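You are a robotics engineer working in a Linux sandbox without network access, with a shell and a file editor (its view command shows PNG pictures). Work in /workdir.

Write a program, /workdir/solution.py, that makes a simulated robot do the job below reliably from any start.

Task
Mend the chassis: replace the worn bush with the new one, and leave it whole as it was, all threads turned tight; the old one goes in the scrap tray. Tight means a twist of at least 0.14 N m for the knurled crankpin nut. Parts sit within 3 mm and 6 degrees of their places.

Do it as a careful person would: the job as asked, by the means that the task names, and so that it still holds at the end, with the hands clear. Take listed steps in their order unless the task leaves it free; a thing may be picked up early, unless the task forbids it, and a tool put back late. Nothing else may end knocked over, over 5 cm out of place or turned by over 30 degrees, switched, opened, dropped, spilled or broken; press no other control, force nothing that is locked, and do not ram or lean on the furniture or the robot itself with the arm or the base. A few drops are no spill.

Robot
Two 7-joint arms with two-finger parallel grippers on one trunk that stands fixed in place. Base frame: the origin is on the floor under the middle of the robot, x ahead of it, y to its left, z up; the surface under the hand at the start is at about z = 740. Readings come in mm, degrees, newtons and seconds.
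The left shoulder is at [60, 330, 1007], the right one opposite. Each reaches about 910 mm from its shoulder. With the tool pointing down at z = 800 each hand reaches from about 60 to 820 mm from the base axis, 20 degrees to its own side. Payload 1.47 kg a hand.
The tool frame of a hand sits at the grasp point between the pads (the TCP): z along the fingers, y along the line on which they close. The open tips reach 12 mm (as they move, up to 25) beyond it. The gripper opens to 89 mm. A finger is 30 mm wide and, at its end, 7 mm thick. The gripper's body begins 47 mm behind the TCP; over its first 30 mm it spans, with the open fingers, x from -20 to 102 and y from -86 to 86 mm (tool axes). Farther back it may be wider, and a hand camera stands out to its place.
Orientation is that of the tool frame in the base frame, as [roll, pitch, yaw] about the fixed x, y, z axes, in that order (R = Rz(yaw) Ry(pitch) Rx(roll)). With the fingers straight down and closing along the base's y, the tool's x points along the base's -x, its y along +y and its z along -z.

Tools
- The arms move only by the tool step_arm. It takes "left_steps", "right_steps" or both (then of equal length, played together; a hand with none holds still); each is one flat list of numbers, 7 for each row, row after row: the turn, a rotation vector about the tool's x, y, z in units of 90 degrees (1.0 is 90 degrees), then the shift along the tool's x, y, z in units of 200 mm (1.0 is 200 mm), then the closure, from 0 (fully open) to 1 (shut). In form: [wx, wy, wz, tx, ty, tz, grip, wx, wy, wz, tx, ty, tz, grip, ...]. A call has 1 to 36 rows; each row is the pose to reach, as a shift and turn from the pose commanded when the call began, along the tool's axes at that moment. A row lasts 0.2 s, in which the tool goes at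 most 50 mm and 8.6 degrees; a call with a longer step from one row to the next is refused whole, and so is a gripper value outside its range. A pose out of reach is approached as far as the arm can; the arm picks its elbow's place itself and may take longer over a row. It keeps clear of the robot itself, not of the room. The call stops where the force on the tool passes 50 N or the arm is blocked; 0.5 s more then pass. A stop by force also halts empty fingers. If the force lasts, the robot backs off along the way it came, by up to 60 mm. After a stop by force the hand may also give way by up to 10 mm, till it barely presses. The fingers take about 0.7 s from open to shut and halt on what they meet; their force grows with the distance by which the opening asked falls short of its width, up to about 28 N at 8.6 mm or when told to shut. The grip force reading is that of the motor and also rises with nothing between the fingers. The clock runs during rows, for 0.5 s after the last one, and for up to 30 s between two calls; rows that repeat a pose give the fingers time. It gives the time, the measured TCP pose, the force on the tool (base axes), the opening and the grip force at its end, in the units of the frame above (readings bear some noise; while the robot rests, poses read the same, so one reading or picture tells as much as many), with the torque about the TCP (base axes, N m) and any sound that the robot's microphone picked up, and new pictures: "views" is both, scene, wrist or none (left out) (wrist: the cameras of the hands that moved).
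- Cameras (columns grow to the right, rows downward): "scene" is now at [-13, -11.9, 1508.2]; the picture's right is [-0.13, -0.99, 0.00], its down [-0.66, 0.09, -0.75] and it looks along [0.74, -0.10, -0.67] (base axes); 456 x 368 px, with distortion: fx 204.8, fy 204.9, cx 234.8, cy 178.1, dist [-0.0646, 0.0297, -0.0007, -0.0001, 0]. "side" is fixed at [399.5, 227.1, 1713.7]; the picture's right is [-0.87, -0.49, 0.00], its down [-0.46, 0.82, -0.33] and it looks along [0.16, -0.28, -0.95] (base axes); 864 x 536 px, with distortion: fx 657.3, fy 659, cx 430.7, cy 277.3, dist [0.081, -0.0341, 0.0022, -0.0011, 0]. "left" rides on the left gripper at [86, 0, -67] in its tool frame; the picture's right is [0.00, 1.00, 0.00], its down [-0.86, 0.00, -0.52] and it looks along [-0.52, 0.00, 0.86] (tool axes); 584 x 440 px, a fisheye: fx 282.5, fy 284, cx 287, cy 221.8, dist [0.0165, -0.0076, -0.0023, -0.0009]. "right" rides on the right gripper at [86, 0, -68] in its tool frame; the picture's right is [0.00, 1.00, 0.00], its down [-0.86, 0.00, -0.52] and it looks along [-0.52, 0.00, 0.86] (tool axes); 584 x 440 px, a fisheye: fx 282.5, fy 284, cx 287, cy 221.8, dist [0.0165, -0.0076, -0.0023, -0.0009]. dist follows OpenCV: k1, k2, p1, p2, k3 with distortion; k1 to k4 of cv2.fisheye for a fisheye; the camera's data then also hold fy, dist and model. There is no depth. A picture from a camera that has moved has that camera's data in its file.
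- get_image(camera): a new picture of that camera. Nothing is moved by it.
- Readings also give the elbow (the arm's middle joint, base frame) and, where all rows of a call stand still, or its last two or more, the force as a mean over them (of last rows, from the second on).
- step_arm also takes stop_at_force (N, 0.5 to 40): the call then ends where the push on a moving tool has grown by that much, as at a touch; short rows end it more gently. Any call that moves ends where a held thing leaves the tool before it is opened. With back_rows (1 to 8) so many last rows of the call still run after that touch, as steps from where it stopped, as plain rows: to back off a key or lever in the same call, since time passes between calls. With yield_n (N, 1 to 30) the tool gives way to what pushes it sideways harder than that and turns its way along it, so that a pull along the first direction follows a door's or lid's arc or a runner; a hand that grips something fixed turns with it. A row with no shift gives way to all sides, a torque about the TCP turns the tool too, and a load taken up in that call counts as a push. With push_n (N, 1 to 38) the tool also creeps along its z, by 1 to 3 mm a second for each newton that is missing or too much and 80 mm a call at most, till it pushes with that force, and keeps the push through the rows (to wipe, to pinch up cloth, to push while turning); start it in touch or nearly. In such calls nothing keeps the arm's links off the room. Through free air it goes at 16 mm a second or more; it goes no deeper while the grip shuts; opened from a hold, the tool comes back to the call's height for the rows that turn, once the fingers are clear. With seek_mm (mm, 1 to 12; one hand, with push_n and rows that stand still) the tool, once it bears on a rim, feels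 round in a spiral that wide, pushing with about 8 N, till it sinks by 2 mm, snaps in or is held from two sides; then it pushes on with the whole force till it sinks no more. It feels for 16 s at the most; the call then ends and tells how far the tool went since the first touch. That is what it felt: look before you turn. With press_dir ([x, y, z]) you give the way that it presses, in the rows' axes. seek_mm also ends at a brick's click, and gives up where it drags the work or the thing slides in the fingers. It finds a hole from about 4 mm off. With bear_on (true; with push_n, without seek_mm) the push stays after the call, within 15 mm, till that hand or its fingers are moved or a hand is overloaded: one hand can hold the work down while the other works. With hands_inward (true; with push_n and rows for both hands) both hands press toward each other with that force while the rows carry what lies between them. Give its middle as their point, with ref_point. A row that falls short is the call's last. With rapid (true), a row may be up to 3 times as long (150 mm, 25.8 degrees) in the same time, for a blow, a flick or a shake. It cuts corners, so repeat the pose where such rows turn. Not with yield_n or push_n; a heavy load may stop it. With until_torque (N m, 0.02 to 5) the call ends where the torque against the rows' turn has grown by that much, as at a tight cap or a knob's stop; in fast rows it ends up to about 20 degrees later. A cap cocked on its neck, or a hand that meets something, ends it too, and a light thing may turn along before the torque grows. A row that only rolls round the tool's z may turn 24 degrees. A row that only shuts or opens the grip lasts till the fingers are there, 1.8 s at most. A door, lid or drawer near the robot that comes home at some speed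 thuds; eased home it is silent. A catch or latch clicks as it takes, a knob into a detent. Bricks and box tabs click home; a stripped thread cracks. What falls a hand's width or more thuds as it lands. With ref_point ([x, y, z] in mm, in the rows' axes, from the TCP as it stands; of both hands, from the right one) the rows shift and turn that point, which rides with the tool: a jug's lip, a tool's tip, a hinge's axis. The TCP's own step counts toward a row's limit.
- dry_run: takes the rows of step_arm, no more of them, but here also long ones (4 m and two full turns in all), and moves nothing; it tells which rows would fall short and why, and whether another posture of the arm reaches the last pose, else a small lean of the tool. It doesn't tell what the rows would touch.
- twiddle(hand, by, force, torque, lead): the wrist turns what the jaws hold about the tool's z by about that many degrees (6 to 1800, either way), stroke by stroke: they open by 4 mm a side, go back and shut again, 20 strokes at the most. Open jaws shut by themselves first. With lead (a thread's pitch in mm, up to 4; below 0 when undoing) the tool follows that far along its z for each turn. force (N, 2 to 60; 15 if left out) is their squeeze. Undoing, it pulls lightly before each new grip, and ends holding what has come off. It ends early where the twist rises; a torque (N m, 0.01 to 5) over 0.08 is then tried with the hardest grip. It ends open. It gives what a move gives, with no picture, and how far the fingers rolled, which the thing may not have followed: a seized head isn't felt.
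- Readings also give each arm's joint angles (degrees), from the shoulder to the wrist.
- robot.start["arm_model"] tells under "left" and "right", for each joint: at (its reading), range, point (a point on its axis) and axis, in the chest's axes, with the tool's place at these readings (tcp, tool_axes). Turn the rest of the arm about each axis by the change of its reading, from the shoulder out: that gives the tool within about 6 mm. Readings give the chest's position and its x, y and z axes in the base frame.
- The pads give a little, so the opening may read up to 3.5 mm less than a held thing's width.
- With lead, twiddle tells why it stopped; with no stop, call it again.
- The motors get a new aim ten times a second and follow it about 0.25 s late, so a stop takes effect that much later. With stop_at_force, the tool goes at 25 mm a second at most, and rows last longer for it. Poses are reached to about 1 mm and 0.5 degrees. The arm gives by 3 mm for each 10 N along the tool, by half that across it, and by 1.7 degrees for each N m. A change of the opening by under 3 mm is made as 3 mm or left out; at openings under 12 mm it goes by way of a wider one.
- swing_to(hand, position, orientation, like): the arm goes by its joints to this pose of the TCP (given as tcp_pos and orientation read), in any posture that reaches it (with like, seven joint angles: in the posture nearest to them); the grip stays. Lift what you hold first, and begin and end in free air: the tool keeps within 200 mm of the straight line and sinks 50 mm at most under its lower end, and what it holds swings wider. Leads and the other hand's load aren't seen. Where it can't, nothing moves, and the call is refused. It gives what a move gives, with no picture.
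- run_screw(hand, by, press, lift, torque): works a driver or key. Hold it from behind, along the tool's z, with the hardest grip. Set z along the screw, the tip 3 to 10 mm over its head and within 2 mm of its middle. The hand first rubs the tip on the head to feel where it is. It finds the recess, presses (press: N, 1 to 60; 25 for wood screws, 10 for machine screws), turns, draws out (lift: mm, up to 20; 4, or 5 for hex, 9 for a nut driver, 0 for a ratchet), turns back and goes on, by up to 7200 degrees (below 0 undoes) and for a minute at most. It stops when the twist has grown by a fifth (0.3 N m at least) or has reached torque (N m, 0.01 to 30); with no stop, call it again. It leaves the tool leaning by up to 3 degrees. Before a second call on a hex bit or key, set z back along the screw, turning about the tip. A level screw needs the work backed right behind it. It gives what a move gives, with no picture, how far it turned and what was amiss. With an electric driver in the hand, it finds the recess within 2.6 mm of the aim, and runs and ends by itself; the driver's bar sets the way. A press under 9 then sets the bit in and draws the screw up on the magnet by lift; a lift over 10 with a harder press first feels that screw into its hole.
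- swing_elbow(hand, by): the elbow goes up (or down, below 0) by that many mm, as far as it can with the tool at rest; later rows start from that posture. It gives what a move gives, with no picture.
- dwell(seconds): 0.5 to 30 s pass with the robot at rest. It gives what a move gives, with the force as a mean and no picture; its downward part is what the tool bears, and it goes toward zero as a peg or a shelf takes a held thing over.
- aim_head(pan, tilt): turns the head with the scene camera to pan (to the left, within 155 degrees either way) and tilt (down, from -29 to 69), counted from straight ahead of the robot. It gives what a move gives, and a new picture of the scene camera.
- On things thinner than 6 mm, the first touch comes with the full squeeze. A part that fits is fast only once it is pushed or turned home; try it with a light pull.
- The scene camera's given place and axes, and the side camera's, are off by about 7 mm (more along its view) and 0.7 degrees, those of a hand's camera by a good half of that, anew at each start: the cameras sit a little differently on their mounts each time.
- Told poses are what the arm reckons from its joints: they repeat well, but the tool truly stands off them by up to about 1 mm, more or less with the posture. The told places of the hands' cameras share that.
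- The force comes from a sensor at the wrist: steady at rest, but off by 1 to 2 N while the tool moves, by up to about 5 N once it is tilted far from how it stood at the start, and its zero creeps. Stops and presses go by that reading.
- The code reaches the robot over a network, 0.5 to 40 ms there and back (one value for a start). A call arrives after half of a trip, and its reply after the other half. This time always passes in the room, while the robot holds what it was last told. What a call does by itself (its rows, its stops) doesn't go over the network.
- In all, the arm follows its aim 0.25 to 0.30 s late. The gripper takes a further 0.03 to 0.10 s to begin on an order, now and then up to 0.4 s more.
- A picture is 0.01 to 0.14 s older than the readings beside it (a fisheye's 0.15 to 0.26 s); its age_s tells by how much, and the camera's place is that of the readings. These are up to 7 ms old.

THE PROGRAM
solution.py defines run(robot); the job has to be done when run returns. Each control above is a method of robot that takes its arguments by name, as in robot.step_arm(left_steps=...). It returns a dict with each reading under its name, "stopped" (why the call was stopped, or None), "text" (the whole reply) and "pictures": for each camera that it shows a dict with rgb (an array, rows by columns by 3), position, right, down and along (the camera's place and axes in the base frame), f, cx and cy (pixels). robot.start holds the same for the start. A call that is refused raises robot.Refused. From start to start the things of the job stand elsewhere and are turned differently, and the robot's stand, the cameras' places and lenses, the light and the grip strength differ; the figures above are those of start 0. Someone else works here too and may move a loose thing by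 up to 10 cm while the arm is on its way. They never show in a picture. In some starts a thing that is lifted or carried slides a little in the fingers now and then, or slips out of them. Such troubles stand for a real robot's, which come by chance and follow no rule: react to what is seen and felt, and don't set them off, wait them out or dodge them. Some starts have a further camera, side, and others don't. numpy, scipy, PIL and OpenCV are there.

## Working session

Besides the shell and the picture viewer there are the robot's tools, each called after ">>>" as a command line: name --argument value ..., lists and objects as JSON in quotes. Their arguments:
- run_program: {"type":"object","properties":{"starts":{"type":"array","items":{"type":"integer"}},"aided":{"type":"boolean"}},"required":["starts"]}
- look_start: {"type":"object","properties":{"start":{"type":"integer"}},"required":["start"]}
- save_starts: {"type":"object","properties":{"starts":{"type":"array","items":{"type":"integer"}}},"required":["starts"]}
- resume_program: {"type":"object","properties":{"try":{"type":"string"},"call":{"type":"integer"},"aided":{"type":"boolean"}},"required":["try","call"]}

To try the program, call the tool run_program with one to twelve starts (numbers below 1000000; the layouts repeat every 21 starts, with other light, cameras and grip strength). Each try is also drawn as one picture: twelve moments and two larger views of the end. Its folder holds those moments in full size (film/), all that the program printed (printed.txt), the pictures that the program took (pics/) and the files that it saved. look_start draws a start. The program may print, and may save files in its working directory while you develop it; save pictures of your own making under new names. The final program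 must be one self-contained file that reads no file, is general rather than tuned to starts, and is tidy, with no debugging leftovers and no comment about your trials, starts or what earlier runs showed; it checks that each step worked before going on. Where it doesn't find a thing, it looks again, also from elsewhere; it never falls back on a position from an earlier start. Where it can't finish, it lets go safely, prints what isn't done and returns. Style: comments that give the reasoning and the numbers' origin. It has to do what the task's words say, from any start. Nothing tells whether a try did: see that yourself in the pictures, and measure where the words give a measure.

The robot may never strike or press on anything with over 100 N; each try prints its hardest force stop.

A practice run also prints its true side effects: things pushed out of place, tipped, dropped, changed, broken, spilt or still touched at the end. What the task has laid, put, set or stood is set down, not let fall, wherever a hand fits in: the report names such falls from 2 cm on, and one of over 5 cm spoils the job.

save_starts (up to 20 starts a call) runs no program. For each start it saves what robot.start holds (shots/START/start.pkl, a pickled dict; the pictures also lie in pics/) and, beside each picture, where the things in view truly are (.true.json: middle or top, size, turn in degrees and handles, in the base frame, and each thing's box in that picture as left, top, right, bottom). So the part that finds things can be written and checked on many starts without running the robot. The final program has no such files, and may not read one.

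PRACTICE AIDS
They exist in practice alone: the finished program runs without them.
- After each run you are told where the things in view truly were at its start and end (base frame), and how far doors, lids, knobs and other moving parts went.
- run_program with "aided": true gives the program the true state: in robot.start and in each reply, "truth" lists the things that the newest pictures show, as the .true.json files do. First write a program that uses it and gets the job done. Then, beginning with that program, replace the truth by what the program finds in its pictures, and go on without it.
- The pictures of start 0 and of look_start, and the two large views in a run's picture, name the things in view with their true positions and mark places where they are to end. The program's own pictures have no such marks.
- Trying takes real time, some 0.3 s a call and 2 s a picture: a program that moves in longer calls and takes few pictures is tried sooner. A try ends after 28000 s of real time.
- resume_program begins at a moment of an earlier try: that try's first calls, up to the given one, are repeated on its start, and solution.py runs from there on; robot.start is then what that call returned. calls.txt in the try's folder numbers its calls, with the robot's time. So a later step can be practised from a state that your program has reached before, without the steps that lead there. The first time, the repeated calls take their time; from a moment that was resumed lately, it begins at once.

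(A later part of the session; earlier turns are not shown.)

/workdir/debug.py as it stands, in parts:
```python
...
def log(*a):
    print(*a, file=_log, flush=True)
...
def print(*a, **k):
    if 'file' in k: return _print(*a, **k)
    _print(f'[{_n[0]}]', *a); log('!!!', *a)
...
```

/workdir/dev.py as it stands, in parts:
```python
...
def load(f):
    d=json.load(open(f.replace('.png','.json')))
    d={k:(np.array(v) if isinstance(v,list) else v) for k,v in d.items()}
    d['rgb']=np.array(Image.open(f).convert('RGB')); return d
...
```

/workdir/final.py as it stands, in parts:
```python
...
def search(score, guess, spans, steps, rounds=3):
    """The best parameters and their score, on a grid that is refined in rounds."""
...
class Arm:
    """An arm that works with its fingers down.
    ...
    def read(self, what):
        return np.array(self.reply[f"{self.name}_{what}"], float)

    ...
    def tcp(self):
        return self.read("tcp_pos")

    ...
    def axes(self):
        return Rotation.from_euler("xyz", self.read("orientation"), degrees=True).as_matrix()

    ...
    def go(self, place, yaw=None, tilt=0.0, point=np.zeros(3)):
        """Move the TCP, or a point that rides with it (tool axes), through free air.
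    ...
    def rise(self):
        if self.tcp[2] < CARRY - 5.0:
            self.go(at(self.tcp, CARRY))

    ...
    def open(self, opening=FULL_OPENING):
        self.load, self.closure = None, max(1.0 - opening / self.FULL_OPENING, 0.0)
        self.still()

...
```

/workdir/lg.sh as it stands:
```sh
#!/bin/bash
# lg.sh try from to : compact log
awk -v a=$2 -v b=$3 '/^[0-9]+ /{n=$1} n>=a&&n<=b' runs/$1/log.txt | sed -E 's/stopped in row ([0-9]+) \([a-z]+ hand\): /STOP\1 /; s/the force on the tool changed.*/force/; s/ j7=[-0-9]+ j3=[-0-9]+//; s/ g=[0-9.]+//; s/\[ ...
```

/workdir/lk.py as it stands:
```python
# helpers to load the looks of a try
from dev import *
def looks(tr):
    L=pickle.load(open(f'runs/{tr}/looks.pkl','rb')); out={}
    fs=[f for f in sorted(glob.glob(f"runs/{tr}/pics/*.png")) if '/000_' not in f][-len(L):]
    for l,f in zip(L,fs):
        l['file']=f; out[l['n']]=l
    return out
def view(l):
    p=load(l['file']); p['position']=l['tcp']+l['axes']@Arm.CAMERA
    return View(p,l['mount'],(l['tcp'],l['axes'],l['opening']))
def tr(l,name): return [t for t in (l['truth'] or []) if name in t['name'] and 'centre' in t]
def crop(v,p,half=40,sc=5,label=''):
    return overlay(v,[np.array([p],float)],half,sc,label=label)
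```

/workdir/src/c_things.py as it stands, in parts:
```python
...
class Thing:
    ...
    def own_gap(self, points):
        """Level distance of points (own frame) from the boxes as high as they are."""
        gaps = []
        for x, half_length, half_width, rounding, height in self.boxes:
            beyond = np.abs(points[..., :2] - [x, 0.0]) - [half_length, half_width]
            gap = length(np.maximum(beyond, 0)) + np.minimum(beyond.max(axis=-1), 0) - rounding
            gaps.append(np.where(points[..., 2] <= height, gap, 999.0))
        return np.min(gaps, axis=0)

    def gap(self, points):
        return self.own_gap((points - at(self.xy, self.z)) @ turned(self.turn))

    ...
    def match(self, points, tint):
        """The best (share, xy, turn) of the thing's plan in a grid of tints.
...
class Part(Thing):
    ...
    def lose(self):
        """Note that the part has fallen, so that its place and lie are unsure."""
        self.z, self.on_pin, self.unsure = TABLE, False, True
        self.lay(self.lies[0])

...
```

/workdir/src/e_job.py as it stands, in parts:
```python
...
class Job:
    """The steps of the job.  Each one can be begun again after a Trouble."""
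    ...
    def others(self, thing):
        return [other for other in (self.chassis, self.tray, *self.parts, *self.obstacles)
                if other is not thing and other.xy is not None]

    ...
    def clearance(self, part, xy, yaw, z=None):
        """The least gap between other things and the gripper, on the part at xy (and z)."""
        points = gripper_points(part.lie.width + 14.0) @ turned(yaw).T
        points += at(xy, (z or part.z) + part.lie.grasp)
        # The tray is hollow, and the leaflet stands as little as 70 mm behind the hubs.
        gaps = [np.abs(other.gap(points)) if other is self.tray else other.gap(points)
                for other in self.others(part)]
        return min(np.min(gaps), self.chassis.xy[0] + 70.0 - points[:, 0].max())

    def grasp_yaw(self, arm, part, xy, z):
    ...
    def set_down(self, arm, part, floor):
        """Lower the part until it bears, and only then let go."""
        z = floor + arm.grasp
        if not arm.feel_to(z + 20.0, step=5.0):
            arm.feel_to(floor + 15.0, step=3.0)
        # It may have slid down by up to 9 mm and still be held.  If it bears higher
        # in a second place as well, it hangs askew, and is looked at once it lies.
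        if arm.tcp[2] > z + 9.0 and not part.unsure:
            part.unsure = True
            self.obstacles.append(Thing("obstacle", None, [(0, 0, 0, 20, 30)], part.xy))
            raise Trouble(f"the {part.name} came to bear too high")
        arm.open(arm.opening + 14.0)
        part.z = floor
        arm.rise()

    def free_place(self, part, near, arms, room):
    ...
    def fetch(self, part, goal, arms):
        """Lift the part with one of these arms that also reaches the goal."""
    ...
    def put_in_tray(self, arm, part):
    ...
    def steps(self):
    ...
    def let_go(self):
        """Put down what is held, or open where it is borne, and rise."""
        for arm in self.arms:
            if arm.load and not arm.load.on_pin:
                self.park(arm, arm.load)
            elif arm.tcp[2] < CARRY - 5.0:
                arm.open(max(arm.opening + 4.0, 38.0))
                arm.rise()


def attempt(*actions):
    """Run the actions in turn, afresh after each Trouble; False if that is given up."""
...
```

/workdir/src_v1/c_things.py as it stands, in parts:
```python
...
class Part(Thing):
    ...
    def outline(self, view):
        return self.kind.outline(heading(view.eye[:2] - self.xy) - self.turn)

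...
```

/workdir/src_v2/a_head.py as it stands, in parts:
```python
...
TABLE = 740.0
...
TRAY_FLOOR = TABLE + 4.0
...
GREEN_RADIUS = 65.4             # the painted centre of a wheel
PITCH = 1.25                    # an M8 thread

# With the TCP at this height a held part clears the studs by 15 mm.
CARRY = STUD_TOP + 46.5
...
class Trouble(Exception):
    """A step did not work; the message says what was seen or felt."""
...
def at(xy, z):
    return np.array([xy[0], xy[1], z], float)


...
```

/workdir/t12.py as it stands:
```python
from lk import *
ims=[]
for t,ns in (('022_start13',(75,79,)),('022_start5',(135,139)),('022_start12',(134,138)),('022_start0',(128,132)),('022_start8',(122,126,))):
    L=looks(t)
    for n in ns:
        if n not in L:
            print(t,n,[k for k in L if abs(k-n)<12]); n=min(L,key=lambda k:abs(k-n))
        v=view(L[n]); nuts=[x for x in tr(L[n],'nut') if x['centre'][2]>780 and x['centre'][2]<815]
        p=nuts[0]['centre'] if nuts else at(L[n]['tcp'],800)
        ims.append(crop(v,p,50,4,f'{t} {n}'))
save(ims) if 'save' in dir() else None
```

```bash
cd /workdir && sed -i 's/^save(ims).*/save(ims,4)/' t12.py && python t12.py
```

```text
(no output)
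```

View /tmp/a.png

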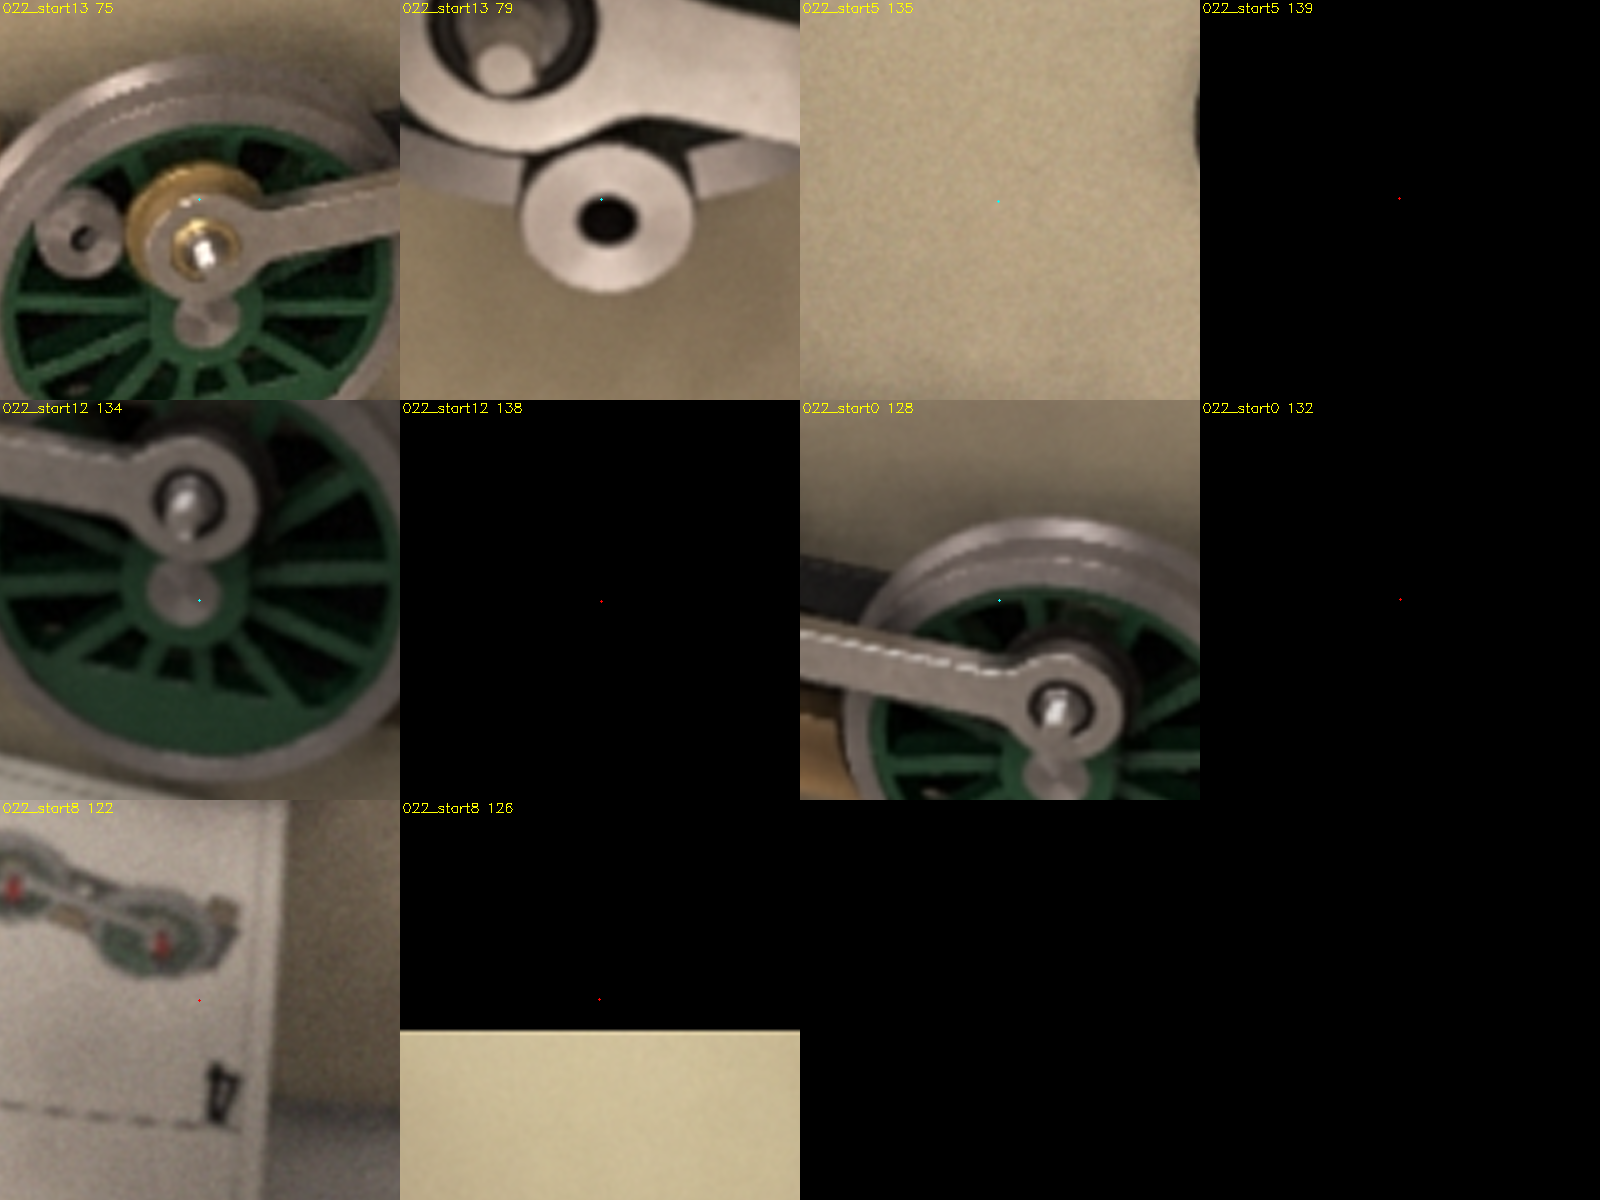

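```bash
cd /workdir && ls runs/022_start13/pics | head -12; cat runs/022_start13/pics/$(ls runs/022_start13/pics | grep json | sed -n 8p) | head -c 600; ls runs/022_start13/pics | wc -l
```

```text
000_left.json
000_left.png
000_right.json
000_right.png
000_scene.json
000_scene.png
000_side.json
000_side.png
006_left.json
006_left.png
010_left.json
010_left.png
{"position": [686.6, 47.8, 932.2], "right": [-0.9589, -0.2835, -0.0046], "down": [-0.2451, 0.8204, 0.5166], "along": [-0.1427, 0.4966, -0.8562], "f": 282.5, "cx": 287.0, "cy": 221.8, "fy": 284.0, "dist": [0.0165, -0.0076, -0.0023, -0.0009], "model": "fisheye", "age_s": 0.165}496
```

```bash
cd /workdir && ls runs/022_start13/pics | grep png | sed -n 5,40p | tr '\n' ' '; python -c "
import pickle
print([l['n'] for l in pickle.load(open('runs/022_start13/looks.pkl','rb'))][:36])"
```

```text
006_left.png 010_left.png 012_left.png 015_left.png 017_left.png 020_left.png 022_left.png 031_right.png 033_right.png 036_right.png 038_right.png 041_right.png 043_right.png 081_left.png 085_left.png 097_left.png 1001_right.png 1011_right.png 1015_right.png 1019_right.png 101_left.png 1023_left.png 1028_right.png 1032_left.png 1036_right.png 1040_left.png 1044_right.png 1048_left.png 1052_right.png 1062_right.png 1066_right.png 1070_right.png 1074_left.png 1079_right.png 1083_left.png 1087_right.png [5, 8, 10, 12, 14, 16, 18, 24, 26, 28, 30, 32, 34, 65, 75, 79, 91, 101, 105, 109, 113, 117, 121, 125, 129, 133, 137, 141, 151, 155, 159, 163, 167, 171, 175, 179]
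```

```bash
cd /workdir && python - <<'EOF'
s=open('lk.py').read()
a=s.index("    fs=[f for"); b=s.index("    return out")
s=s[:a]+'''    fs=sorted([f for f in glob.glob(f"runs/{tr}/pics/*.png") if '/000_' not in f],key=lambda f:int(f.split('/')[-1].split('_')[0]))
    import json
    js=[json.load(open(f[:-4]+'.json')) for f in fs]; k=0
    for l in L:
        eye=l['tcp']+l['axes']@Arm.CAMERA
        ok=lambda j: np.linalg.norm(np.array(j['position'])-eye)<1.2 and abs(np.dot(j['right'],l['axes'][:,1]))>.999
        i=k
        while i<len(fs) and not ok(js[i]): i+=1
        if i==len(fs): continue
        l['file']=fs[i]; out[l['n']]=l; k=i+1
'''+s[b:]
open('lk.py','w').write(s)
EOF
python t12.py
```

```text
022_start13 75 []
022_start13 79 []
022_start5 135 []
022_start5 139 []
022_start12 134 [138]
022_start0 128 [132]
```

View /tmp/a.png

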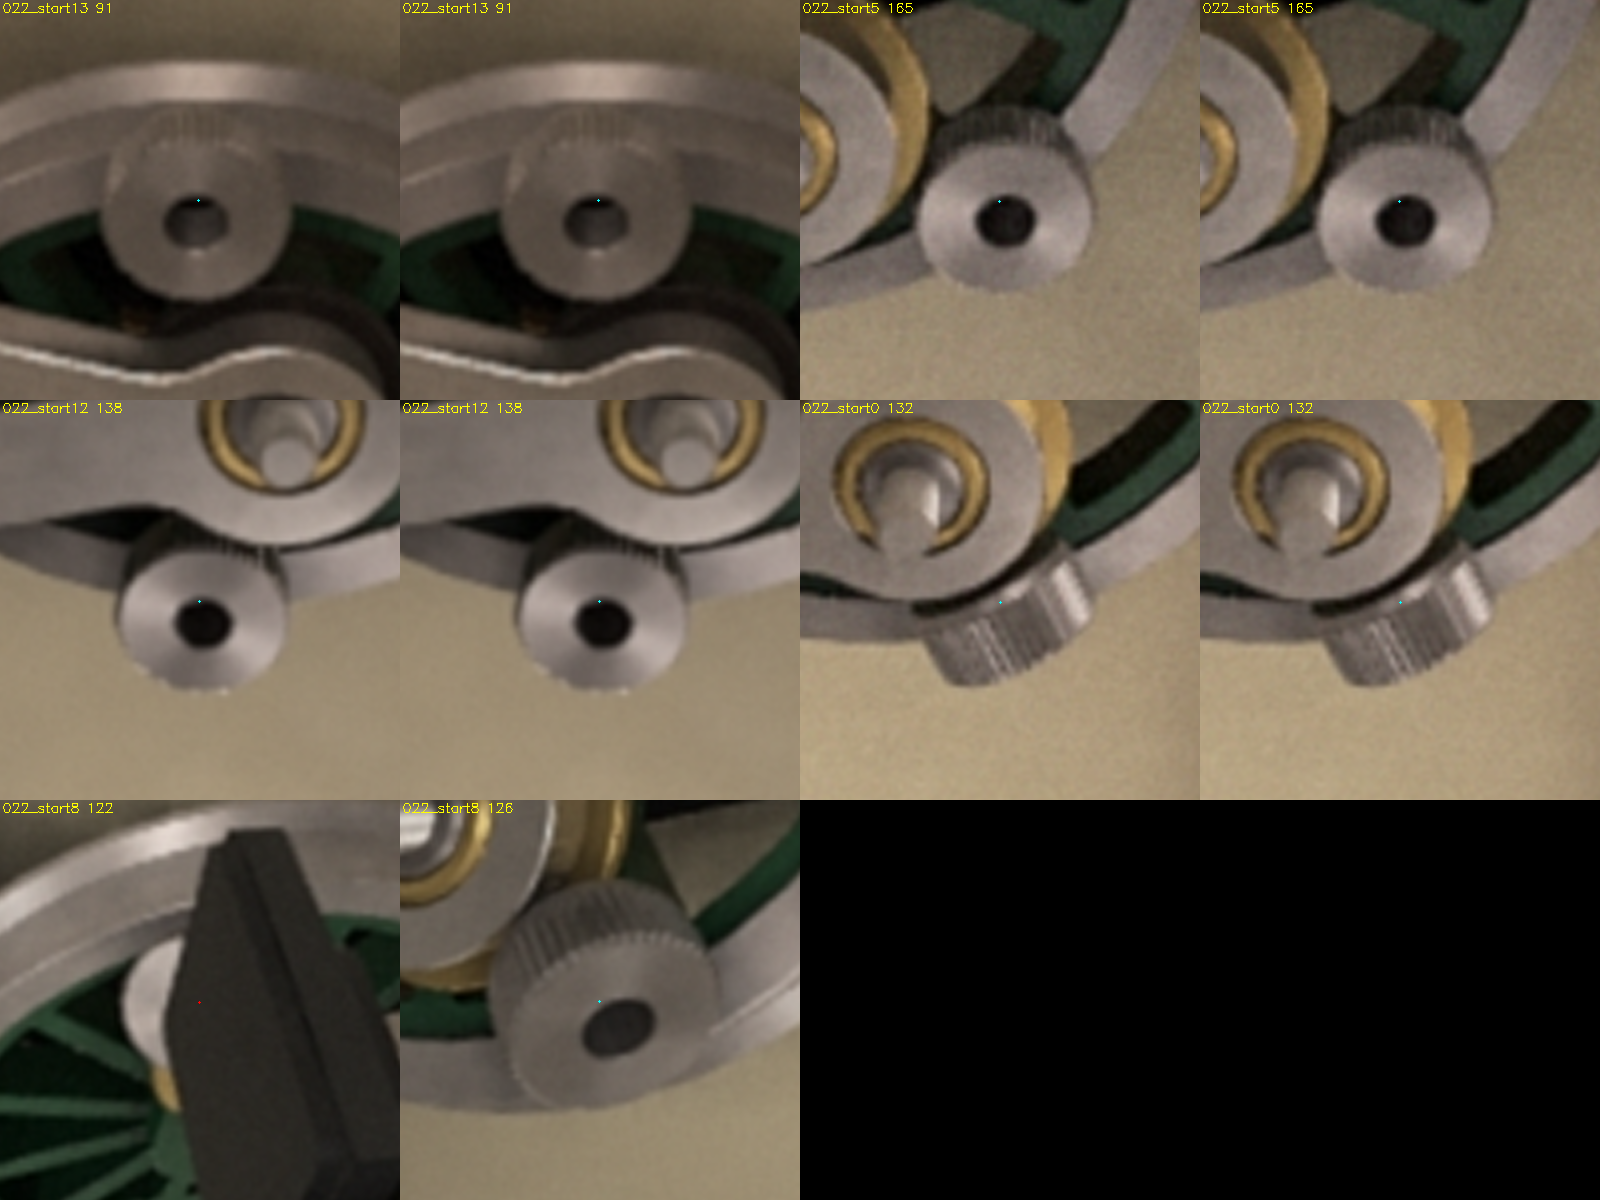

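```bash
cd /workdir && cat > t13.py <<'EOF'
import glob,re
for f in sorted(glob.glob('runs/0[12]*/log.txt')):
    L=open(f).read().split('\n')
    calls=[(i,l) for i,l in enumerate(L) if re.match(r'\d+ \d+s',l)]
    for k,(i,l) in enumerate(calls):
        if 'held thing left' in l or any('slipped from' in x for x in L[i+1:(calls[k+1][0] if k+1<len(calls) else len(L))]):
            if 'drop<' in l and 'rise' not in l: continue
            j=k
            while j>0 and 'shut' not in calls[j][1] and 'comes_off' not in calls[j][1]: j-=1
            g=lambda l:(int(l.split()[1][:-1]), re.search(r'p=\[(.*?)\]',l).group(1).split(), l.split()[3], re.search(r'w=(\S+)',l).group(1))
            a,b,c=g(calls[j][1]),g(calls[k-1][1]),g(l)
            print(f.split('/')[1], 'w',a[3],'grip',[round(float(x)) for x in a[1]],'| prev',b[0]-a[0],[round(float(x)) for x in b[1]],'| slip',c[0]-a[0],[round(float(x)) for x in c[1]],c[2][:28], 'STOP' if 'held thing' in l else '', re.findall(r'in row \d+',l))
EOF
python t13.py
```

```text
011_start0 w 162 grip [658, 80, 832] | prev 4 [658, 80, 874] | slip 7 [573, 60, 875] go<travel<park STOP ['in row 14']
015_start10 w 25 grip [608, 230, 831] | prev 4 [608, 230, 875] | slip 6 [542, 47, 875] go<travel<park STOP ['in row 6']
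015_start11 w -8 grip [659, -20, 843] | prev 60 [659, -20, 876] | slip 61 [529, -70, 874] go<travel<park STOP ['in row 4']
015_start11 w -20 grip [533, -109, 766] | prev 197 [659, -20, 851] | slip 200 [658, -18, 853] regrip<stroke<fit_nut STOP ['in row 4']
015_start4 w 90 grip [391, 110, 767] | prev 57 [611, 85, 871] | slip 59 [392, 109, 875] go<travel<park STOP ['in row 6']
015_start7 w -88 grip [391, -29, 767] | prev 0 [391, -29, 767] | slip 1 [392, -30, 874] go<lift<fetch STOP ['in row 3']
017_start0 w 90 grip [370, -28, 770] | prev 0 [370, -28, 770] | slip 1 [370, -28, 797] go<flip<fit_nut STOP ['in row 1']
017_start0 w -13 grip [371, -10, 767] | prev 0 [371, -10, 767] | slip 2 [372, -11, 876] go<rise<lift STOP ['in row 3']
017_start3 w 90 grip [370, -29, 769] | prev 0 [371, -27, 797] | slip 1 [371, -26, 799] go<flip<put_on_pin STOP ['in row 1']
018_start0 w 46 grip [400, 80, 770] | prev 0 [400, 80, 770] | slip 1 [402, 81, 799] go<flip<run  []
018_start10 w 45 grip [402, 80, 770] | prev 1 [403, 82, 800] | slip 1 [403, 82, 800] go<flip<fit_nut STOP ['in row 1']
019_start30 w 0 grip [552, 10, 771] | prev 0 [552, 10, 771] | slip 2 [551, 9, 875] go<rise<lift STOP ['in row 3']
019_start37 w 341 grip [610, 130, 858] | prev 0 [610, 130, 858] | slip 1 [609, 130, 875] go<rise<travel STOP ['in row 1']
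020_start16 w 90 grip [609, 31, 832] | prev 0 [609, 31, 832] | slip 3 [609, 30, 861] feel_to<lift<run STOP ['in row 11']
022_start0 w -42 grip [383, -63, 771] | prev 0 [383, -63, 771] | slip 1 [383, -63, 792] go<flip<retake  []
022_start0 w -0 grip [326, 142, 771] | prev 0 [326, 142, 771] | slip 2 [326, 142, 876] go<rise<lift STOP ['in row 3']
022_start1 w -81 grip [539, 133, 771] | prev 0 [539, 133, 771] | slip 2 [539, 133, 875] go<rise<lift STOP ['in row 3']
022_start1 w -81 grip [539, 133, 771] | prev 2 [539, 133, 875] | slip 3 [538, 132, 895] go<retire<travel STOP ['in row 1']
022_start1 w 54 grip [527, 147, 767] | prev 4 [330, 289, 876] | slip 8 [331, 289, 792] feel_to<set_down<put_aside STOP ['in row 18']
022_start17 w 43 grip [661, 194, 826] | prev 10 [551, 391, 791] | slip 13 [552, 390, 770] feel_to<set_down<put_aside STOP ['in row 11']
022_start3 w 330 grip [659, 30, 858] | prev 0 [659, 30, 858] | slip 1 [659, 30, 877] go<rise<drop STOP ['in row 1']
022_start4 w 8 grip [506, 106, 771] | prev 0 [506, 106, 771] | slip 2 [506, 106, 874] go<rise<lift STOP ['in row 3']
022_start8 w 30 grip [337, 306, 771] | prev 2 [337, 307, 875] | slip 4 [609, 180, 874] go<travel<put_on_pin STOP ['in row 8']
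```

```bash
cd /workdir && ./lg.sh 022_start8 783 813 190 | grep -v "^ fit.*14, 14" | grep -v "open<" | head -60; ./lg.sh 022_start1 436 446 260 | head -30
```

```text
783 1507s l feel_to<take<lift p=[337.4 306.5 771.1] yaw=30 F=[0.3 -1.1 -0.2] Mz=0.01 w=33.6 
784 1508s l still<shut<shut_on p=[337.4 306.5 771.2] yaw=30 F=[0.2 -1.1 0.1] Mz=0.02 w=20.1 
785 1510s l go<rise<lift p=[337.4 306.7 874.7] yaw=30 F=[0.2 -1. -1. ] Mz=0.01 w=20.1 
786 1512s l go<travel<put_on_pin p=[609.4 180.1 874.3] yaw=20 F=[0. -1.1 0. ] Mz=0.01 w=0.0 STOP8 the held thing left the tool; the commanded pose is now the measured one
!!! Trouble: the new bush slipped from the fingers.
787 1513s l go<travel<look_at p=[609.4 180.2 874.5] yaw=20 F=[0.1 -1.1 0.1] Mz=0.01 w=0.0 
789 1515s l still<look<look p=[609.1 180.2 875.4] yaw=20 F=[0.3 -1.1 -0.2] Mz=0.01 w=60.0 
 match new bush share=0.00 [609.4 180.1] 0
790 1516s l go<travel<take p=[609.2 180.5 874.5] yaw=20 F=[0.1 -1.1 -0.2] Mz=0.00 w=60.0 
792 1517s l go<take<felt_on_pin p=[609.2 180.4 874.6] yaw=20 F=[0.3 -0.7 0. ] Mz=0.01 w=33.9 
793 1520s l feel_to<take<felt_on_pin p=[608.7 180.7 832.3] yaw=20 F=[0.4 -1.2 0. ] Mz=0.01 w=33.9 
794 1522s l still<shut<shut_on p=[608.7 180.6 832.4] yaw=20 F=[0.3 -1.2 0.1] Mz=0.02 w=20.1 
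796 1524s l go<rise<let_go p=[609.2 180.7 875.3] yaw=20 F=[0.3 -1.2 0.2] Mz=0.01 w=38.1 
797 1524s l go<travel<take p=[609.2 180.6 873.9] yaw=20 F=[0. -0.9 0. ] Mz=0.00 w=38.1 
799 1526s l go<take<lift p=[609.3 180.9 874. ] yaw=20 F=[0.3 -0.8 -0.3] Mz=0.01 w=33.9 
800 1529s l feel_to<take<lift p=[608.5 180.2 832. ] yaw=20 F=[0.2 -1.1 -0.4] Mz=0.00 w=33.9 
801 1530s l still<shut<shut_on p=[608.5 180.2 832. ] yaw=19 F=[0.3 -1.2 -0.2] Mz=0.00 w=20.1 
802 1533s l feel_to<lift<fetch p=[608.8 180.8 865.7] yaw=19 F=[0.3 -1. -0.6] Mz=0.01 w=20.1 
803 1534s l go<rise<lift p=[608.6 180.3 875.5] yaw=19 F=[0.3 -1.3 -0.9] Mz=0.01 w=20.1 
804 1535s l go<travel<put_on_pin p=[609.6 180.7 874.4] yaw=20 F=[0.3 -1.1 -0.7] Mz=0.01 w=20.1 
805 1536s l still<look<look p=[609.6 180.7 874.4] yaw=20 F=[0.4 -1.1 -0.9] Mz=0.01 w=20.1 
 fit new bush score=0.39 [609.6, 180.7, 844.22] dz=0.8 turn=19.90 spans=(0, 0, 6, 0)
806 1536s l go<put_on_pin<fit p=[609. 180.3 868. ] yaw=20 F=[0.4 -1.5 -0.4] Mz=0.01 w=20.1 
807 1542s l feel_to<put_on_pin<fit p=[609.4 180.7 832.2] yaw=20 F=[0.4 -0.9 0. ] Mz=0.01 w=20.1 STOP22 force
808 1543s l feel_to<put_on_pin<fit p=[609.4 180.7 832.1] yaw=20 F=[0.5 -0.9 -0.2] Mz=0.01 w=20.1 STOP4 force
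810 1545s l go<rise<travel p=[608.8 180.7 874.8] yaw=20 F=[-0.1 -0.9 -0.7] Mz=0.01 w=32.1 
811 1546s l go<travel<leave_seated p=[609.1 180.7 874.8] yaw=20 F=[0.2 -1. -0.4] Mz=0.01 w=32.1 
813 1547s l still<look<look p=[609. 180.7 874.8] yaw=20 F=[0.3 -0.8 -0.3] Mz=0.01 w=60.0 
 fit new bush score=0.49 [608.98, 180.2, 802.2] dz=1.2 turn=0.00 spans=(0.4, 0.4, 9, 0)
!!! RESULT new bush True
436 714s r feel_to<take<lift p=[539.2 133.2 770.7] yaw=-81 F=[0.3 0.5 0.1] Mz=0.01 w=33.9 
437 714s r still<shut<shut_on p=[539.3 133.3 770.9] yaw=-81 F=[0.4 0.6 0.4] Mz=0.02 w=20.0 
438 716s r go<rise<lift p=[538.9 133.1 875. ] yaw=-81 F=[0.3 0.4 -0.1] Mz=0.00 w=0.0 STOP3 the held thing left the tool; the commanded pose is now the measured one
 | heard: thud
!!! Trouble: the worn bush slipped from the fingers.
439 717s r go<retire<travel p=[538.2 132.4 895.3] yaw=-81 F=[0.3 0.5 -0.7] Mz=0.00 w=0.0 STOP1 the held thing left the tool; the commanded pose is now the measured one
!!! Trouble: the right hand fell short of [539. 133. 960.]: STOP1 the held thing left the tool; the commanded pose is now the measured one.
440 718s r go<retire<travel p=[538.2 132.4 960.7] yaw=-81 F=[0.1 0.3 0.3] Mz=0.01 w=0.0 
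441 720s r travel<look_at<find_again p=[569.8 -360.5 1020. ] yaw=-38 F=[0.4 0.3 0. ] Mz=0.00 w=0.0 
442 722s l go<travel<look_at p=[539.8 132.9 875.1] yaw=13 F=[0.2 -0.2 -0.1] Mz=0.00 w=60.0 
443 723s l still<open<look_at p=[539.4 132.5 875.2] yaw=13 F=[0.1 0.2 0.2] Mz=-0.01 w=60.0 
444 724s l still<look<look p=[539.4 132.6 875.3] yaw=13 F=[0.2 0.3 0.5] Mz=0.00 w=60.0 
 T newbush[550,226,747]y-43t0 crankpin[659,-70,808]y-90t0 shortcou[431,49,745]y-84t0 knurledc[531,90,746]y-151t180 knurledc[530,-108,753]y170t90 wornbush[506,118,747]y-54t0 scraptra[496,-159,754]y-10t0
 match worn bush share=0.92 [503.9 118.1] 0
445 725s l go<travel<look_at p=[503.5 118.3 874.8] yaw=9 F=[-0.4 0.4 0.2] Mz=0.00 w=60.0 
446 726s l still<open<look_at p=[503.9 118.5 874.7] yaw=9 F=[-0.3 0.4 0.1] Mz=0.00 w=60.0 
```

```bash
cd /workdir && python - <<'EOF'
p='src/e_job.py'; s=open(p).read()
def rep(a,b):
    global s
    assert s.count(a)==1,(s.count(a),a)
    s=s.replace(a,b)
rep('''        # The tray is hollow, and the leaflet stands as little as 70 mm behind the hubs.
        gaps = [np.abs(other.gap(points)) if other is self.tray else other.gap(points)
                for other in self.others(part)]
        return min(np.min(gaps), self.chassis.xy[0] + 70.0 - points[:, 0].max())
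''','''        gaps = {other: other.gap(points) for other in self.others(part)}
        if self.tray.gap(at(xy, TABLE)) < 0.0:
            # The tray is hollow: from within, the gap is that to its walls.
            gaps[self.tray] = np.where(gaps[self.tray] < FAR, -gaps[self.tray] - 3.0, FAR)
        # The leaflet stands as little as 70 mm behind the hubs.
        return min(np.min(list(gaps.values())), self.chassis.xy[0] + 70.0 - points[:, 0].max())
''')
rep('''        arm.open(arm.opening + 14.0)
        part.z = floor
        arm.rise()
''','''        on_edge = part.unsure and arm.opening < 14.5
        arm.open(arm.opening + 14.0)
        part.z = floor
        if on_edge:
            # It was held by its faces.  A nudge above its middle lays it flat.
            arm.go(arm.tcp + [0.0, 0.0, 18.0])
            arm.go(arm.tcp + 22.0 * arm.axes[:, 1])
        arm.rise()
''')
rep('''            elif arm.tcp[2] < CARRY - 5.0:
                arm.open(max''','''            elif arm.tcp[2] < CARRY - 5.0 or arm.closure == 1.0:
                arm.open(max''')
open(p,'w').write(s)
p='src/c_things.py'; s=open(p).read()
rep("gap, 999.0))","gap, FAR))")
open(p,'w').write(s)
p='src/a_head.py'; s=open(p).read()
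rep('''PITCH = 1.25                    # an M8 thread
''','''PITCH = 1.25                    # an M8 thread
FAR = 999.0                     # the gap to a thing that is not in the way at all
''')
open(p,'w').write(s)
EOF
cat > x5.py <<'EOF'

def run(robot):
    """The worn bush is dropped into the tray; in half of the starts it is taken up and set down again."""
    job = Job(robot)
    old = Job.set_down; state = {}
    def set_down(self, arm, part, floor):
        if floor == TRAY_FLOOR and not state:
            state['x'] = 1; arm.open(34.0); part.lose(); raise Trouble('DROP')
        return old(self, arm, part, floor)
    Job.set_down = set_down
    for name, step in list(job.steps())[:7]:
        attempt(job.let_go, job.find_again, step)
    again = job.chassis.xy[0] > 670
    print('again', again, job.worn.xy, job.tray.xy, job.worn.lie.outline.__name__)
    if again:
        attempt(job.let_go, job.find_again, lambda: job.put_in_tray(job.fetch(job.worn, job.tray.xy, job.arms), job.worn))
    for name, step in list(job.steps())[7:]:
        attempt(job.let_go, job.find_again, step)
    attempt(job.let_go, *(arm.retire for arm in job.arms))
EOF
./build.sh x5.py
```

```text
1320 final.py
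```

>>> run_program --starts '[0,1,4,6,8,12,13,14]' --aided true

```text
start 0: the program ran to its end; ended at 647 s after 325 calls; force stops 0; side effects: none; picture: runs/023_start0/film.png
truly, at the start (base frame, mm): new bush middle [732.0, 236.0, 747.0], turned -63.0 degrees; crankpin bush middle [659.0, -120.0, 808.0], turned -90.0 degrees; short coupling rod middle [659.0, -20.0, 810.0], turned -90.0 degrees; knurled crankpin nut middle [659.0, 80.0, 822.0], turned -90.0 degrees; knurled crankpin nut middle [659.0, -120.0, 822.0], turned -90.0 degrees; worn bush middle [659.0, 80.0, 808.0], turned -90.0 degrees; tray top [521.0, -252.0, 744.0], turned -109.0 degrees; scrap tray middle [521.0, -252.0, 754.0], turned -109.0 degrees
truly, at the end (base frame, mm): new bush middle [659.0, 80.0, 808.0], turned -78.0 degrees; crankpin bush middle [659.0, -120.0, 808.0], turned -90.0 degrees; short coupling rod middle [659.0, -20.0, 810.0], turned -90.0 degrees; knurled crankpin nut middle [659.0, 80.0, 822.0], turned 24.0 degrees; knurled crankpin nut middle [659.0, -120.0, 822.0], turned -25.0 degrees; worn bush middle [525.0, -255.0, 751.0], turned -112.0 degrees; tray top [521.0, -252.0, 744.0], turned -109.0 degrees; scrap tray middle [521.0, -252.0, 754.0], turned -109.0 degrees; fire bar middle [445.0, -637.0, 764.0], turned 0.0 degrees; fire bar middle [445.0, -670.0, 764.0], turned 0.0 degrees; fire bar middle [445.0, -703.0, 764.0], turned 0.0 degrees
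[154] Trouble: DROP.
[168] again True [ 521.8 -254.7] [ 524.5 -254.5] bush_outline

start 1: the program ran to its end; ended at 591 s after 302 calls; force stops 0; side effects: none; picture: runs/023_start1/film.png
truly, at the start (base frame, mm): new bush middle [550.0, 226.0, 747.0], turned -43.0 degrees; crankpin bush middle [659.0, -70.0, 808.0], turned -90.0 degrees; short coupling rod middle [659.0, 30.0, 810.0], turned -90.0 degrees; knurled crankpin nut middle [659.0, 130.0, 822.0], turned -90.0 degrees; knurled crankpin nut middle [659.0, -70.0, 822.0], turned -90.0 degrees; worn bush middle [659.0, 130.0, 808.0], turned -90.0 degrees; tray top [512.0, -162.0, 744.0], turned -113.0 degrees; scrap tray middle [512.0, -162.0, 754.0], turned -113.0 degrees
truly, at the end (base frame, mm): new bush middle [659.0, 130.0, 808.0], turned -53.0 degrees; crankpin bush middle [659.0, -70.0, 808.0], turned -90.0 degrees; short coupling rod middle [659.0, 30.0, 810.0], turned -90.0 degrees; knurled crankpin nut middle [659.0, 130.0, 822.0], turned 8.0 degrees; knurled crankpin nut middle [659.0, -70.0, 822.0], turned -32.0 degrees; worn bush middle [518.0, -162.0, 751.0], turned -124.0 degrees; tray top [512.0, -162.0, 744.0], turned -113.0 degrees; scrap tray middle [512.0, -162.0, 754.0], turned -113.0 degrees; fire bar middle [445.0, -587.0, 764.0], turned 0.0 degrees; fire bar middle [445.0, -620.0, 764.0], turned 0.0 degrees; fire bar middle [445.0, -653.0, 764.0], turned 0.0 degrees; fire bar middle [445.0, -686.0, 764.0], turned 0.0 degrees
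[134] Trouble: DROP.
[150] again True [ 514.7 -170.5] [ 516.6 -162.5] bush_outline

start 4: the program ran to its end; ended at 595 s after 304 calls; force stops 0; side effects: none; picture: runs/023_start4/film.png
truly, at the start (base frame, mm): new bush middle [506.0, 106.0, 747.0], turned -176.0 degrees; crankpin bush middle [609.0, -20.0, 808.0], turned -90.0 degrees; short coupling rod middle [609.0, 80.0, 810.0], turned -90.0 degrees; knurled crankpin nut middle [609.0, 180.0, 822.0], turned -90.0 degrees; knurled crankpin nut middle [609.0, -20.0, 822.0], turned -90.0 degrees; worn bush middle [609.0, 180.0, 808.0], turned -90.0 degrees; tray top [495.0, -251.0, 744.0], turned -91.0 degrees; scrap tray middle [495.0, -251.0, 754.0], turned -91.0 degrees
truly, at the end (base frame, mm): new bush middle [609.0, 180.0, 808.0], turned -164.0 degrees; crankpin bush middle [609.0, -20.0, 808.0], turned -90.0 degrees; short coupling rod middle [609.0, 80.0, 810.0], turned -90.0 degrees; knurled crankpin nut middle [609.0, 180.0, 822.0], turned 15.0 degrees; knurled crankpin nut middle [609.0, -20.0, 822.0], turned -38.0 degrees; worn bush middle [497.0, -255.0, 751.0], turned -136.0 degrees; tray top [495.0, -251.0, 744.0], turned -91.0 degrees; scrap tray middle [495.0, -251.0, 754.0], turned -91.0 degrees; fire bar middle [395.0, -537.0, 764.0], turned 0.0 degrees; fire bar middle [395.0, -570.0, 764.0], turned 0.0 degrees; chassis leaflet middle [860.0, 176.0, 873.0], turned -92.0 degrees; fire bar middle [395.0, -603.0, 764.0], turned 0.0 degrees; fire bar middle [395.0, -636.0, 764.0], turned 0.0 degrees; fire bar middle [395.0, -669.0, 764.0], turned 0.0 degrees
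[154] Trouble: DROP.
[168] again False [ 496.7 -255.1] [ 499.  -252.2] bush_outline

start 6: the program ran to its end; ended at 599 s after 305 calls; force stops 0; side effects: cw bush worn was dropped, not set down; picture: runs/023_start6/film.png
truly, at the start (base frame, mm): new bush middle [661.0, 297.0, 747.0], turned -176.0 degrees; crankpin bush middle [609.0, -70.0, 808.0], turned -90.0 degrees; short coupling rod middle [609.0, 30.0, 810.0], turned -90.0 degrees; knurled crankpin nut middle [609.0, 130.0, 822.0], turned -90.0 degrees; knurled crankpin nut middle [609.0, -70.0, 822.0], turned -90.0 degrees; worn bush middle [609.0, 130.0, 808.0], turned -90.0 degrees; tray top [697.0, -333.0, 744.0], turned -121.0 degrees; scrap tray middle [697.0, -333.0, 754.0], turned -121.0 degrees
truly, at the end (base frame, mm): new bush middle [609.0, 130.0, 808.0], turned 168.0 degrees; crankpin bush middle [609.0, -70.0, 808.0], turned -90.0 degrees; short coupling rod middle [609.0, 30.0, 810.0], turned -90.0 degrees; knurled crankpin nut middle [609.0, 130.0, 822.0], turned 24.0 degrees; knurled crankpin nut middle [609.0, -70.0, 822.0], turned -30.0 degrees; worn bush middle [701.0, -332.0, 751.0], turned -146.0 degrees; tray top [697.0, -333.0, 744.0], turned -121.0 degrees; scrap tray middle [697.0, -333.0, 754.0], turned -121.0 degrees; fire bar middle [395.0, -587.0, 764.0], turned 0.0 degrees; fire bar middle [395.0, -620.0, 764.0], turned 0.0 degrees; fire bar middle [395.0, -653.0, 764.0], turned 0.0 degrees; fire bar middle [395.0, -686.0, 764.0], turned 0.0 degrees
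[154] Trouble: DROP.
[168] again False [ 697.9 -332.6] [ 700.  -335.1] bush_outline

start 8: the program ran to its end; ended at 634 s after 327 calls; force stops 0; side effects: cw bush worn was dropped, not set down; picture: runs/023_start8/film.png
truly, at the start (base frame, mm): new bush middle [523.0, 308.0, 747.0], turned 137.0 degrees; crankpin bush middle [609.0, -20.0, 808.0], turned -90.0 degrees; short coupling rod middle [609.0, 80.0, 810.0], turned -90.0 degrees; knurled crankpin nut middle [609.0, 180.0, 822.0], turned -90.0 degrees; knurled crankpin nut middle [609.0, -20.0, 822.0], turned -90.0 degrees; worn bush middle [609.0, 180.0, 808.0], turned -90.0 degrees; tray top [600.0, -283.0, 744.0], turned -87.0 degrees; scrap tray middle [600.0, -283.0, 754.0], turned -87.0 degrees
truly, at the end (base frame, mm): new bush middle [609.0, 181.0, 808.0], turned 125.0 degrees; crankpin bush middle [609.0, -19.0, 808.0], turned -90.0 degrees; short coupling rod middle [609.0, 81.0, 810.0], turned -90.0 degrees; knurled crankpin nut middle [609.0, 180.0, 822.0], turned 14.0 degrees; knurled crankpin nut middle [609.0, -20.0, 822.0], turned -34.0 degrees; worn bush middle [602.0, -285.0, 751.0], turned -142.0 degrees; tray top [600.0, -283.0, 744.0], turned -87.0 degrees; scrap tray middle [600.0, -283.0, 754.0], turned -87.0 degrees; fire bar middle [395.0, -537.0, 764.0], turned 0.0 degrees; fire bar middle [395.0, -570.0, 764.0], turned 0.0 degrees; fire bar middle [395.0, -603.0, 764.0], turned 0.0 degrees; fire bar middle [395.0, -636.0, 764.0], turned 0.0 degrees; fire bar middle [395.0, -669.0, 764.0], turned 0.0 degrees
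[153] Trouble: DROP.
[167] again False [ 602.4 -285. ] [ 602.3 -285.2] bush_outline
[180] Trouble: the new bush slipped from the fingers.

start 12: the program ran to its end; ended at 598 s after 298 calls; force stops 0; side effects: none; picture: runs/023_start12/film.png
truly, at the start (base frame, mm): new bush middle [458.0, 263.0, 747.0], turned -75.0 degrees; crankpin bush middle [609.0, -120.0, 808.0], turned -90.0 degrees; short coupling rod middle [609.0, -20.0, 810.0], turned -90.0 degrees; knurled crankpin nut middle [609.0, 80.0, 822.0], turned -90.0 degrees; knurled crankpin nut middle [609.0, -120.0, 822.0], turned -90.0 degrees; worn bush middle [609.0, 80.0, 808.0], turned -90.0 degrees; tray top [593.0, -336.0, 744.0], turned -81.0 degrees; scrap tray middle [593.0, -336.0, 754.0], turned -81.0 degrees
truly, at the end (base frame, mm): new bush middle [609.0, 81.0, 808.0], turned -90.0 degrees; crankpin bush middle [609.0, -119.0, 808.0], turned -90.0 degrees; short coupling rod middle [609.0, -19.0, 810.0], turned -90.0 degrees; knurled crankpin nut middle [609.0, 80.0, 822.0], turned 24.0 degrees; knurled crankpin nut middle [609.0, -120.0, 822.0], turned -31.0 degrees; worn bush middle [593.0, -335.0, 751.0], turned -128.0 degrees; tray top [593.0, -336.0, 744.0], turned -81.0 degrees; scrap tray middle [593.0, -336.0, 754.0], turned -81.0 degrees; fire bar middle [395.0, -637.0, 764.0], turned 0.0 degrees; chassis leaflet middle [859.0, -120.0, 873.0], turned -93.0 degrees; fire bar middle [395.0, -670.0, 764.0], turned 0.0 degrees
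[138] Trouble: DROP.
[152] again False [ 590.7 -336.2] [ 597.  -338.7] bush_outline

start 13: the program ran to its end; ended at 661 s after 339 calls; force stops 0; side effects: none; picture: runs/023_start13/film.png
truly, at the start (base frame, mm): new bush middle [707.0, 363.0, 747.0], turned 107.0 degrees; crankpin bush middle [659.0, -70.0, 808.0], turned -90.0 degrees; short coupling rod middle [659.0, 30.0, 810.0], turned -90.0 degrees; knurled crankpin nut middle [659.0, 130.0, 822.0], turned -90.0 degrees; knurled crankpin nut middle [659.0, -70.0, 822.0], turned -90.0 degrees; worn bush middle [659.0, 130.0, 808.0], turned -90.0 degrees; tray top [647.0, -264.0, 744.0], turned -74.0 degrees; fire bar middle [445.0, -653.0, 764.0], turned 0.0 degrees; fire bar middle [445.0, -620.0, 764.0], turned 0.0 degrees; fire bar middle [445.0, -686.0, 764.0], turned 0.0 degrees; fire bar middle [445.0, -587.0, 764.0], turned 0.0 degrees; fire bar middle [445.0, -719.0, 764.0], turned 0.0 degrees; ashpan middle [452.0, -855.0, 765.0], turned -90.0 degrees
truly, at the end (base frame, mm): new bush middle [659.0, 131.0, 808.0], turned 85.0 degrees; crankpin bush middle [659.0, -69.0, 808.0], turned -89.0 degrees; short coupling rod middle [659.0, 31.0, 810.0], turned -90.0 degrees; knurled crankpin nut middle [659.0, 130.0, 822.0], turned 2.0 degrees; knurled crankpin nut middle [659.0, -70.0, 822.0], turned -27.0 degrees; worn bush middle [649.0, -267.0, 751.0], turned -132.0 degrees; tray top [647.0, -264.0, 744.0], turned -74.0 degrees; scrap tray middle [647.0, -264.0, 754.0], turned -74.0 degrees; fire bar middle [445.0, -587.0, 764.0], turned 0.0 degrees; fire bar middle [445.0, -620.0, 764.0], turned 0.0 degrees; fire bar middle [445.0, -653.0, 764.0],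 turned 0.0 degrees; fire bar middle [445.0, -686.0, 764.0], turned 0.0 degrees
[154] Trouble: DROP.
[168] again True [ 650.  -265.2] [ 649.6 -267.4] bush_outline
[236] Trouble: the left nut slipped from the fingers.

start 14: the program ran to its end; ended at 671 s after 341 calls; force stops 0; side effects: cw bush worn was dropped, not set down; picture: runs/023_start14/film.png
truly, at the start (base frame, mm): new bush middle [637.0, 325.0, 747.0], turned 144.0 degrees; crankpin bush middle [659.0, -20.0, 808.0], turned -90.0 degrees; short coupling rod middle [659.0, 80.0, 810.0], turned -90.0 degrees; knurled crankpin nut middle [659.0, 180.0, 822.0], turned -90.0 degrees; knurled crankpin nut middle [659.0, -20.0, 822.0], turned -90.0 degrees; worn bush middle [659.0, 180.0, 808.0], turned -90.0 degrees; tray top [687.0, -282.0, 744.0], turned -74.0 degrees; scrap tray middle [687.0, -282.0, 754.0], turned -74.0 degrees
truly, at the end (base frame, mm): new bush middle [659.0, 181.0, 808.0], turned 131.0 degrees; crankpin bush middle [659.0, -19.0, 808.0], turned -90.0 degrees; short coupling rod middle [659.0, 81.0, 810.0], turned -90.0 degrees; knurled crankpin nut middle [659.0, 180.0, 822.0], turned 13.0 degrees; knurled crankpin nut middle [659.0, -20.0, 822.0], turned -39.0 degrees; worn bush middle [689.0, -284.0, 751.0], turned -160.0 degrees; tray top [687.0, -282.0, 744.0], turned -74.0 degrees; scrap tray middle [687.0, -282.0, 754.0], turned -74.0 degrees; fire bar middle [445.0, -537.0, 764.0], turned 0.0 degrees; fire bar middle [445.0, -570.0, 764.0], turned 0.0 degrees; fire bar middle [445.0, -603.0, 764.0], turned 0.0 degrees; fire bar middle [445.0, -636.0, 764.0], turned 0.0 degrees; fire bar middle [445.0, -669.0, 764.0], turned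 0.0 degrees; chassis leaflet middle [892.0, 153.0, 873.0], turned -79.0 degrees
[144] Trouble: the worn bush does not show under the fingers.
[174] Trouble: DROP.
[188] again True [ 689.7 -284. ] [ 689.8 -284. ] bush_outline
```

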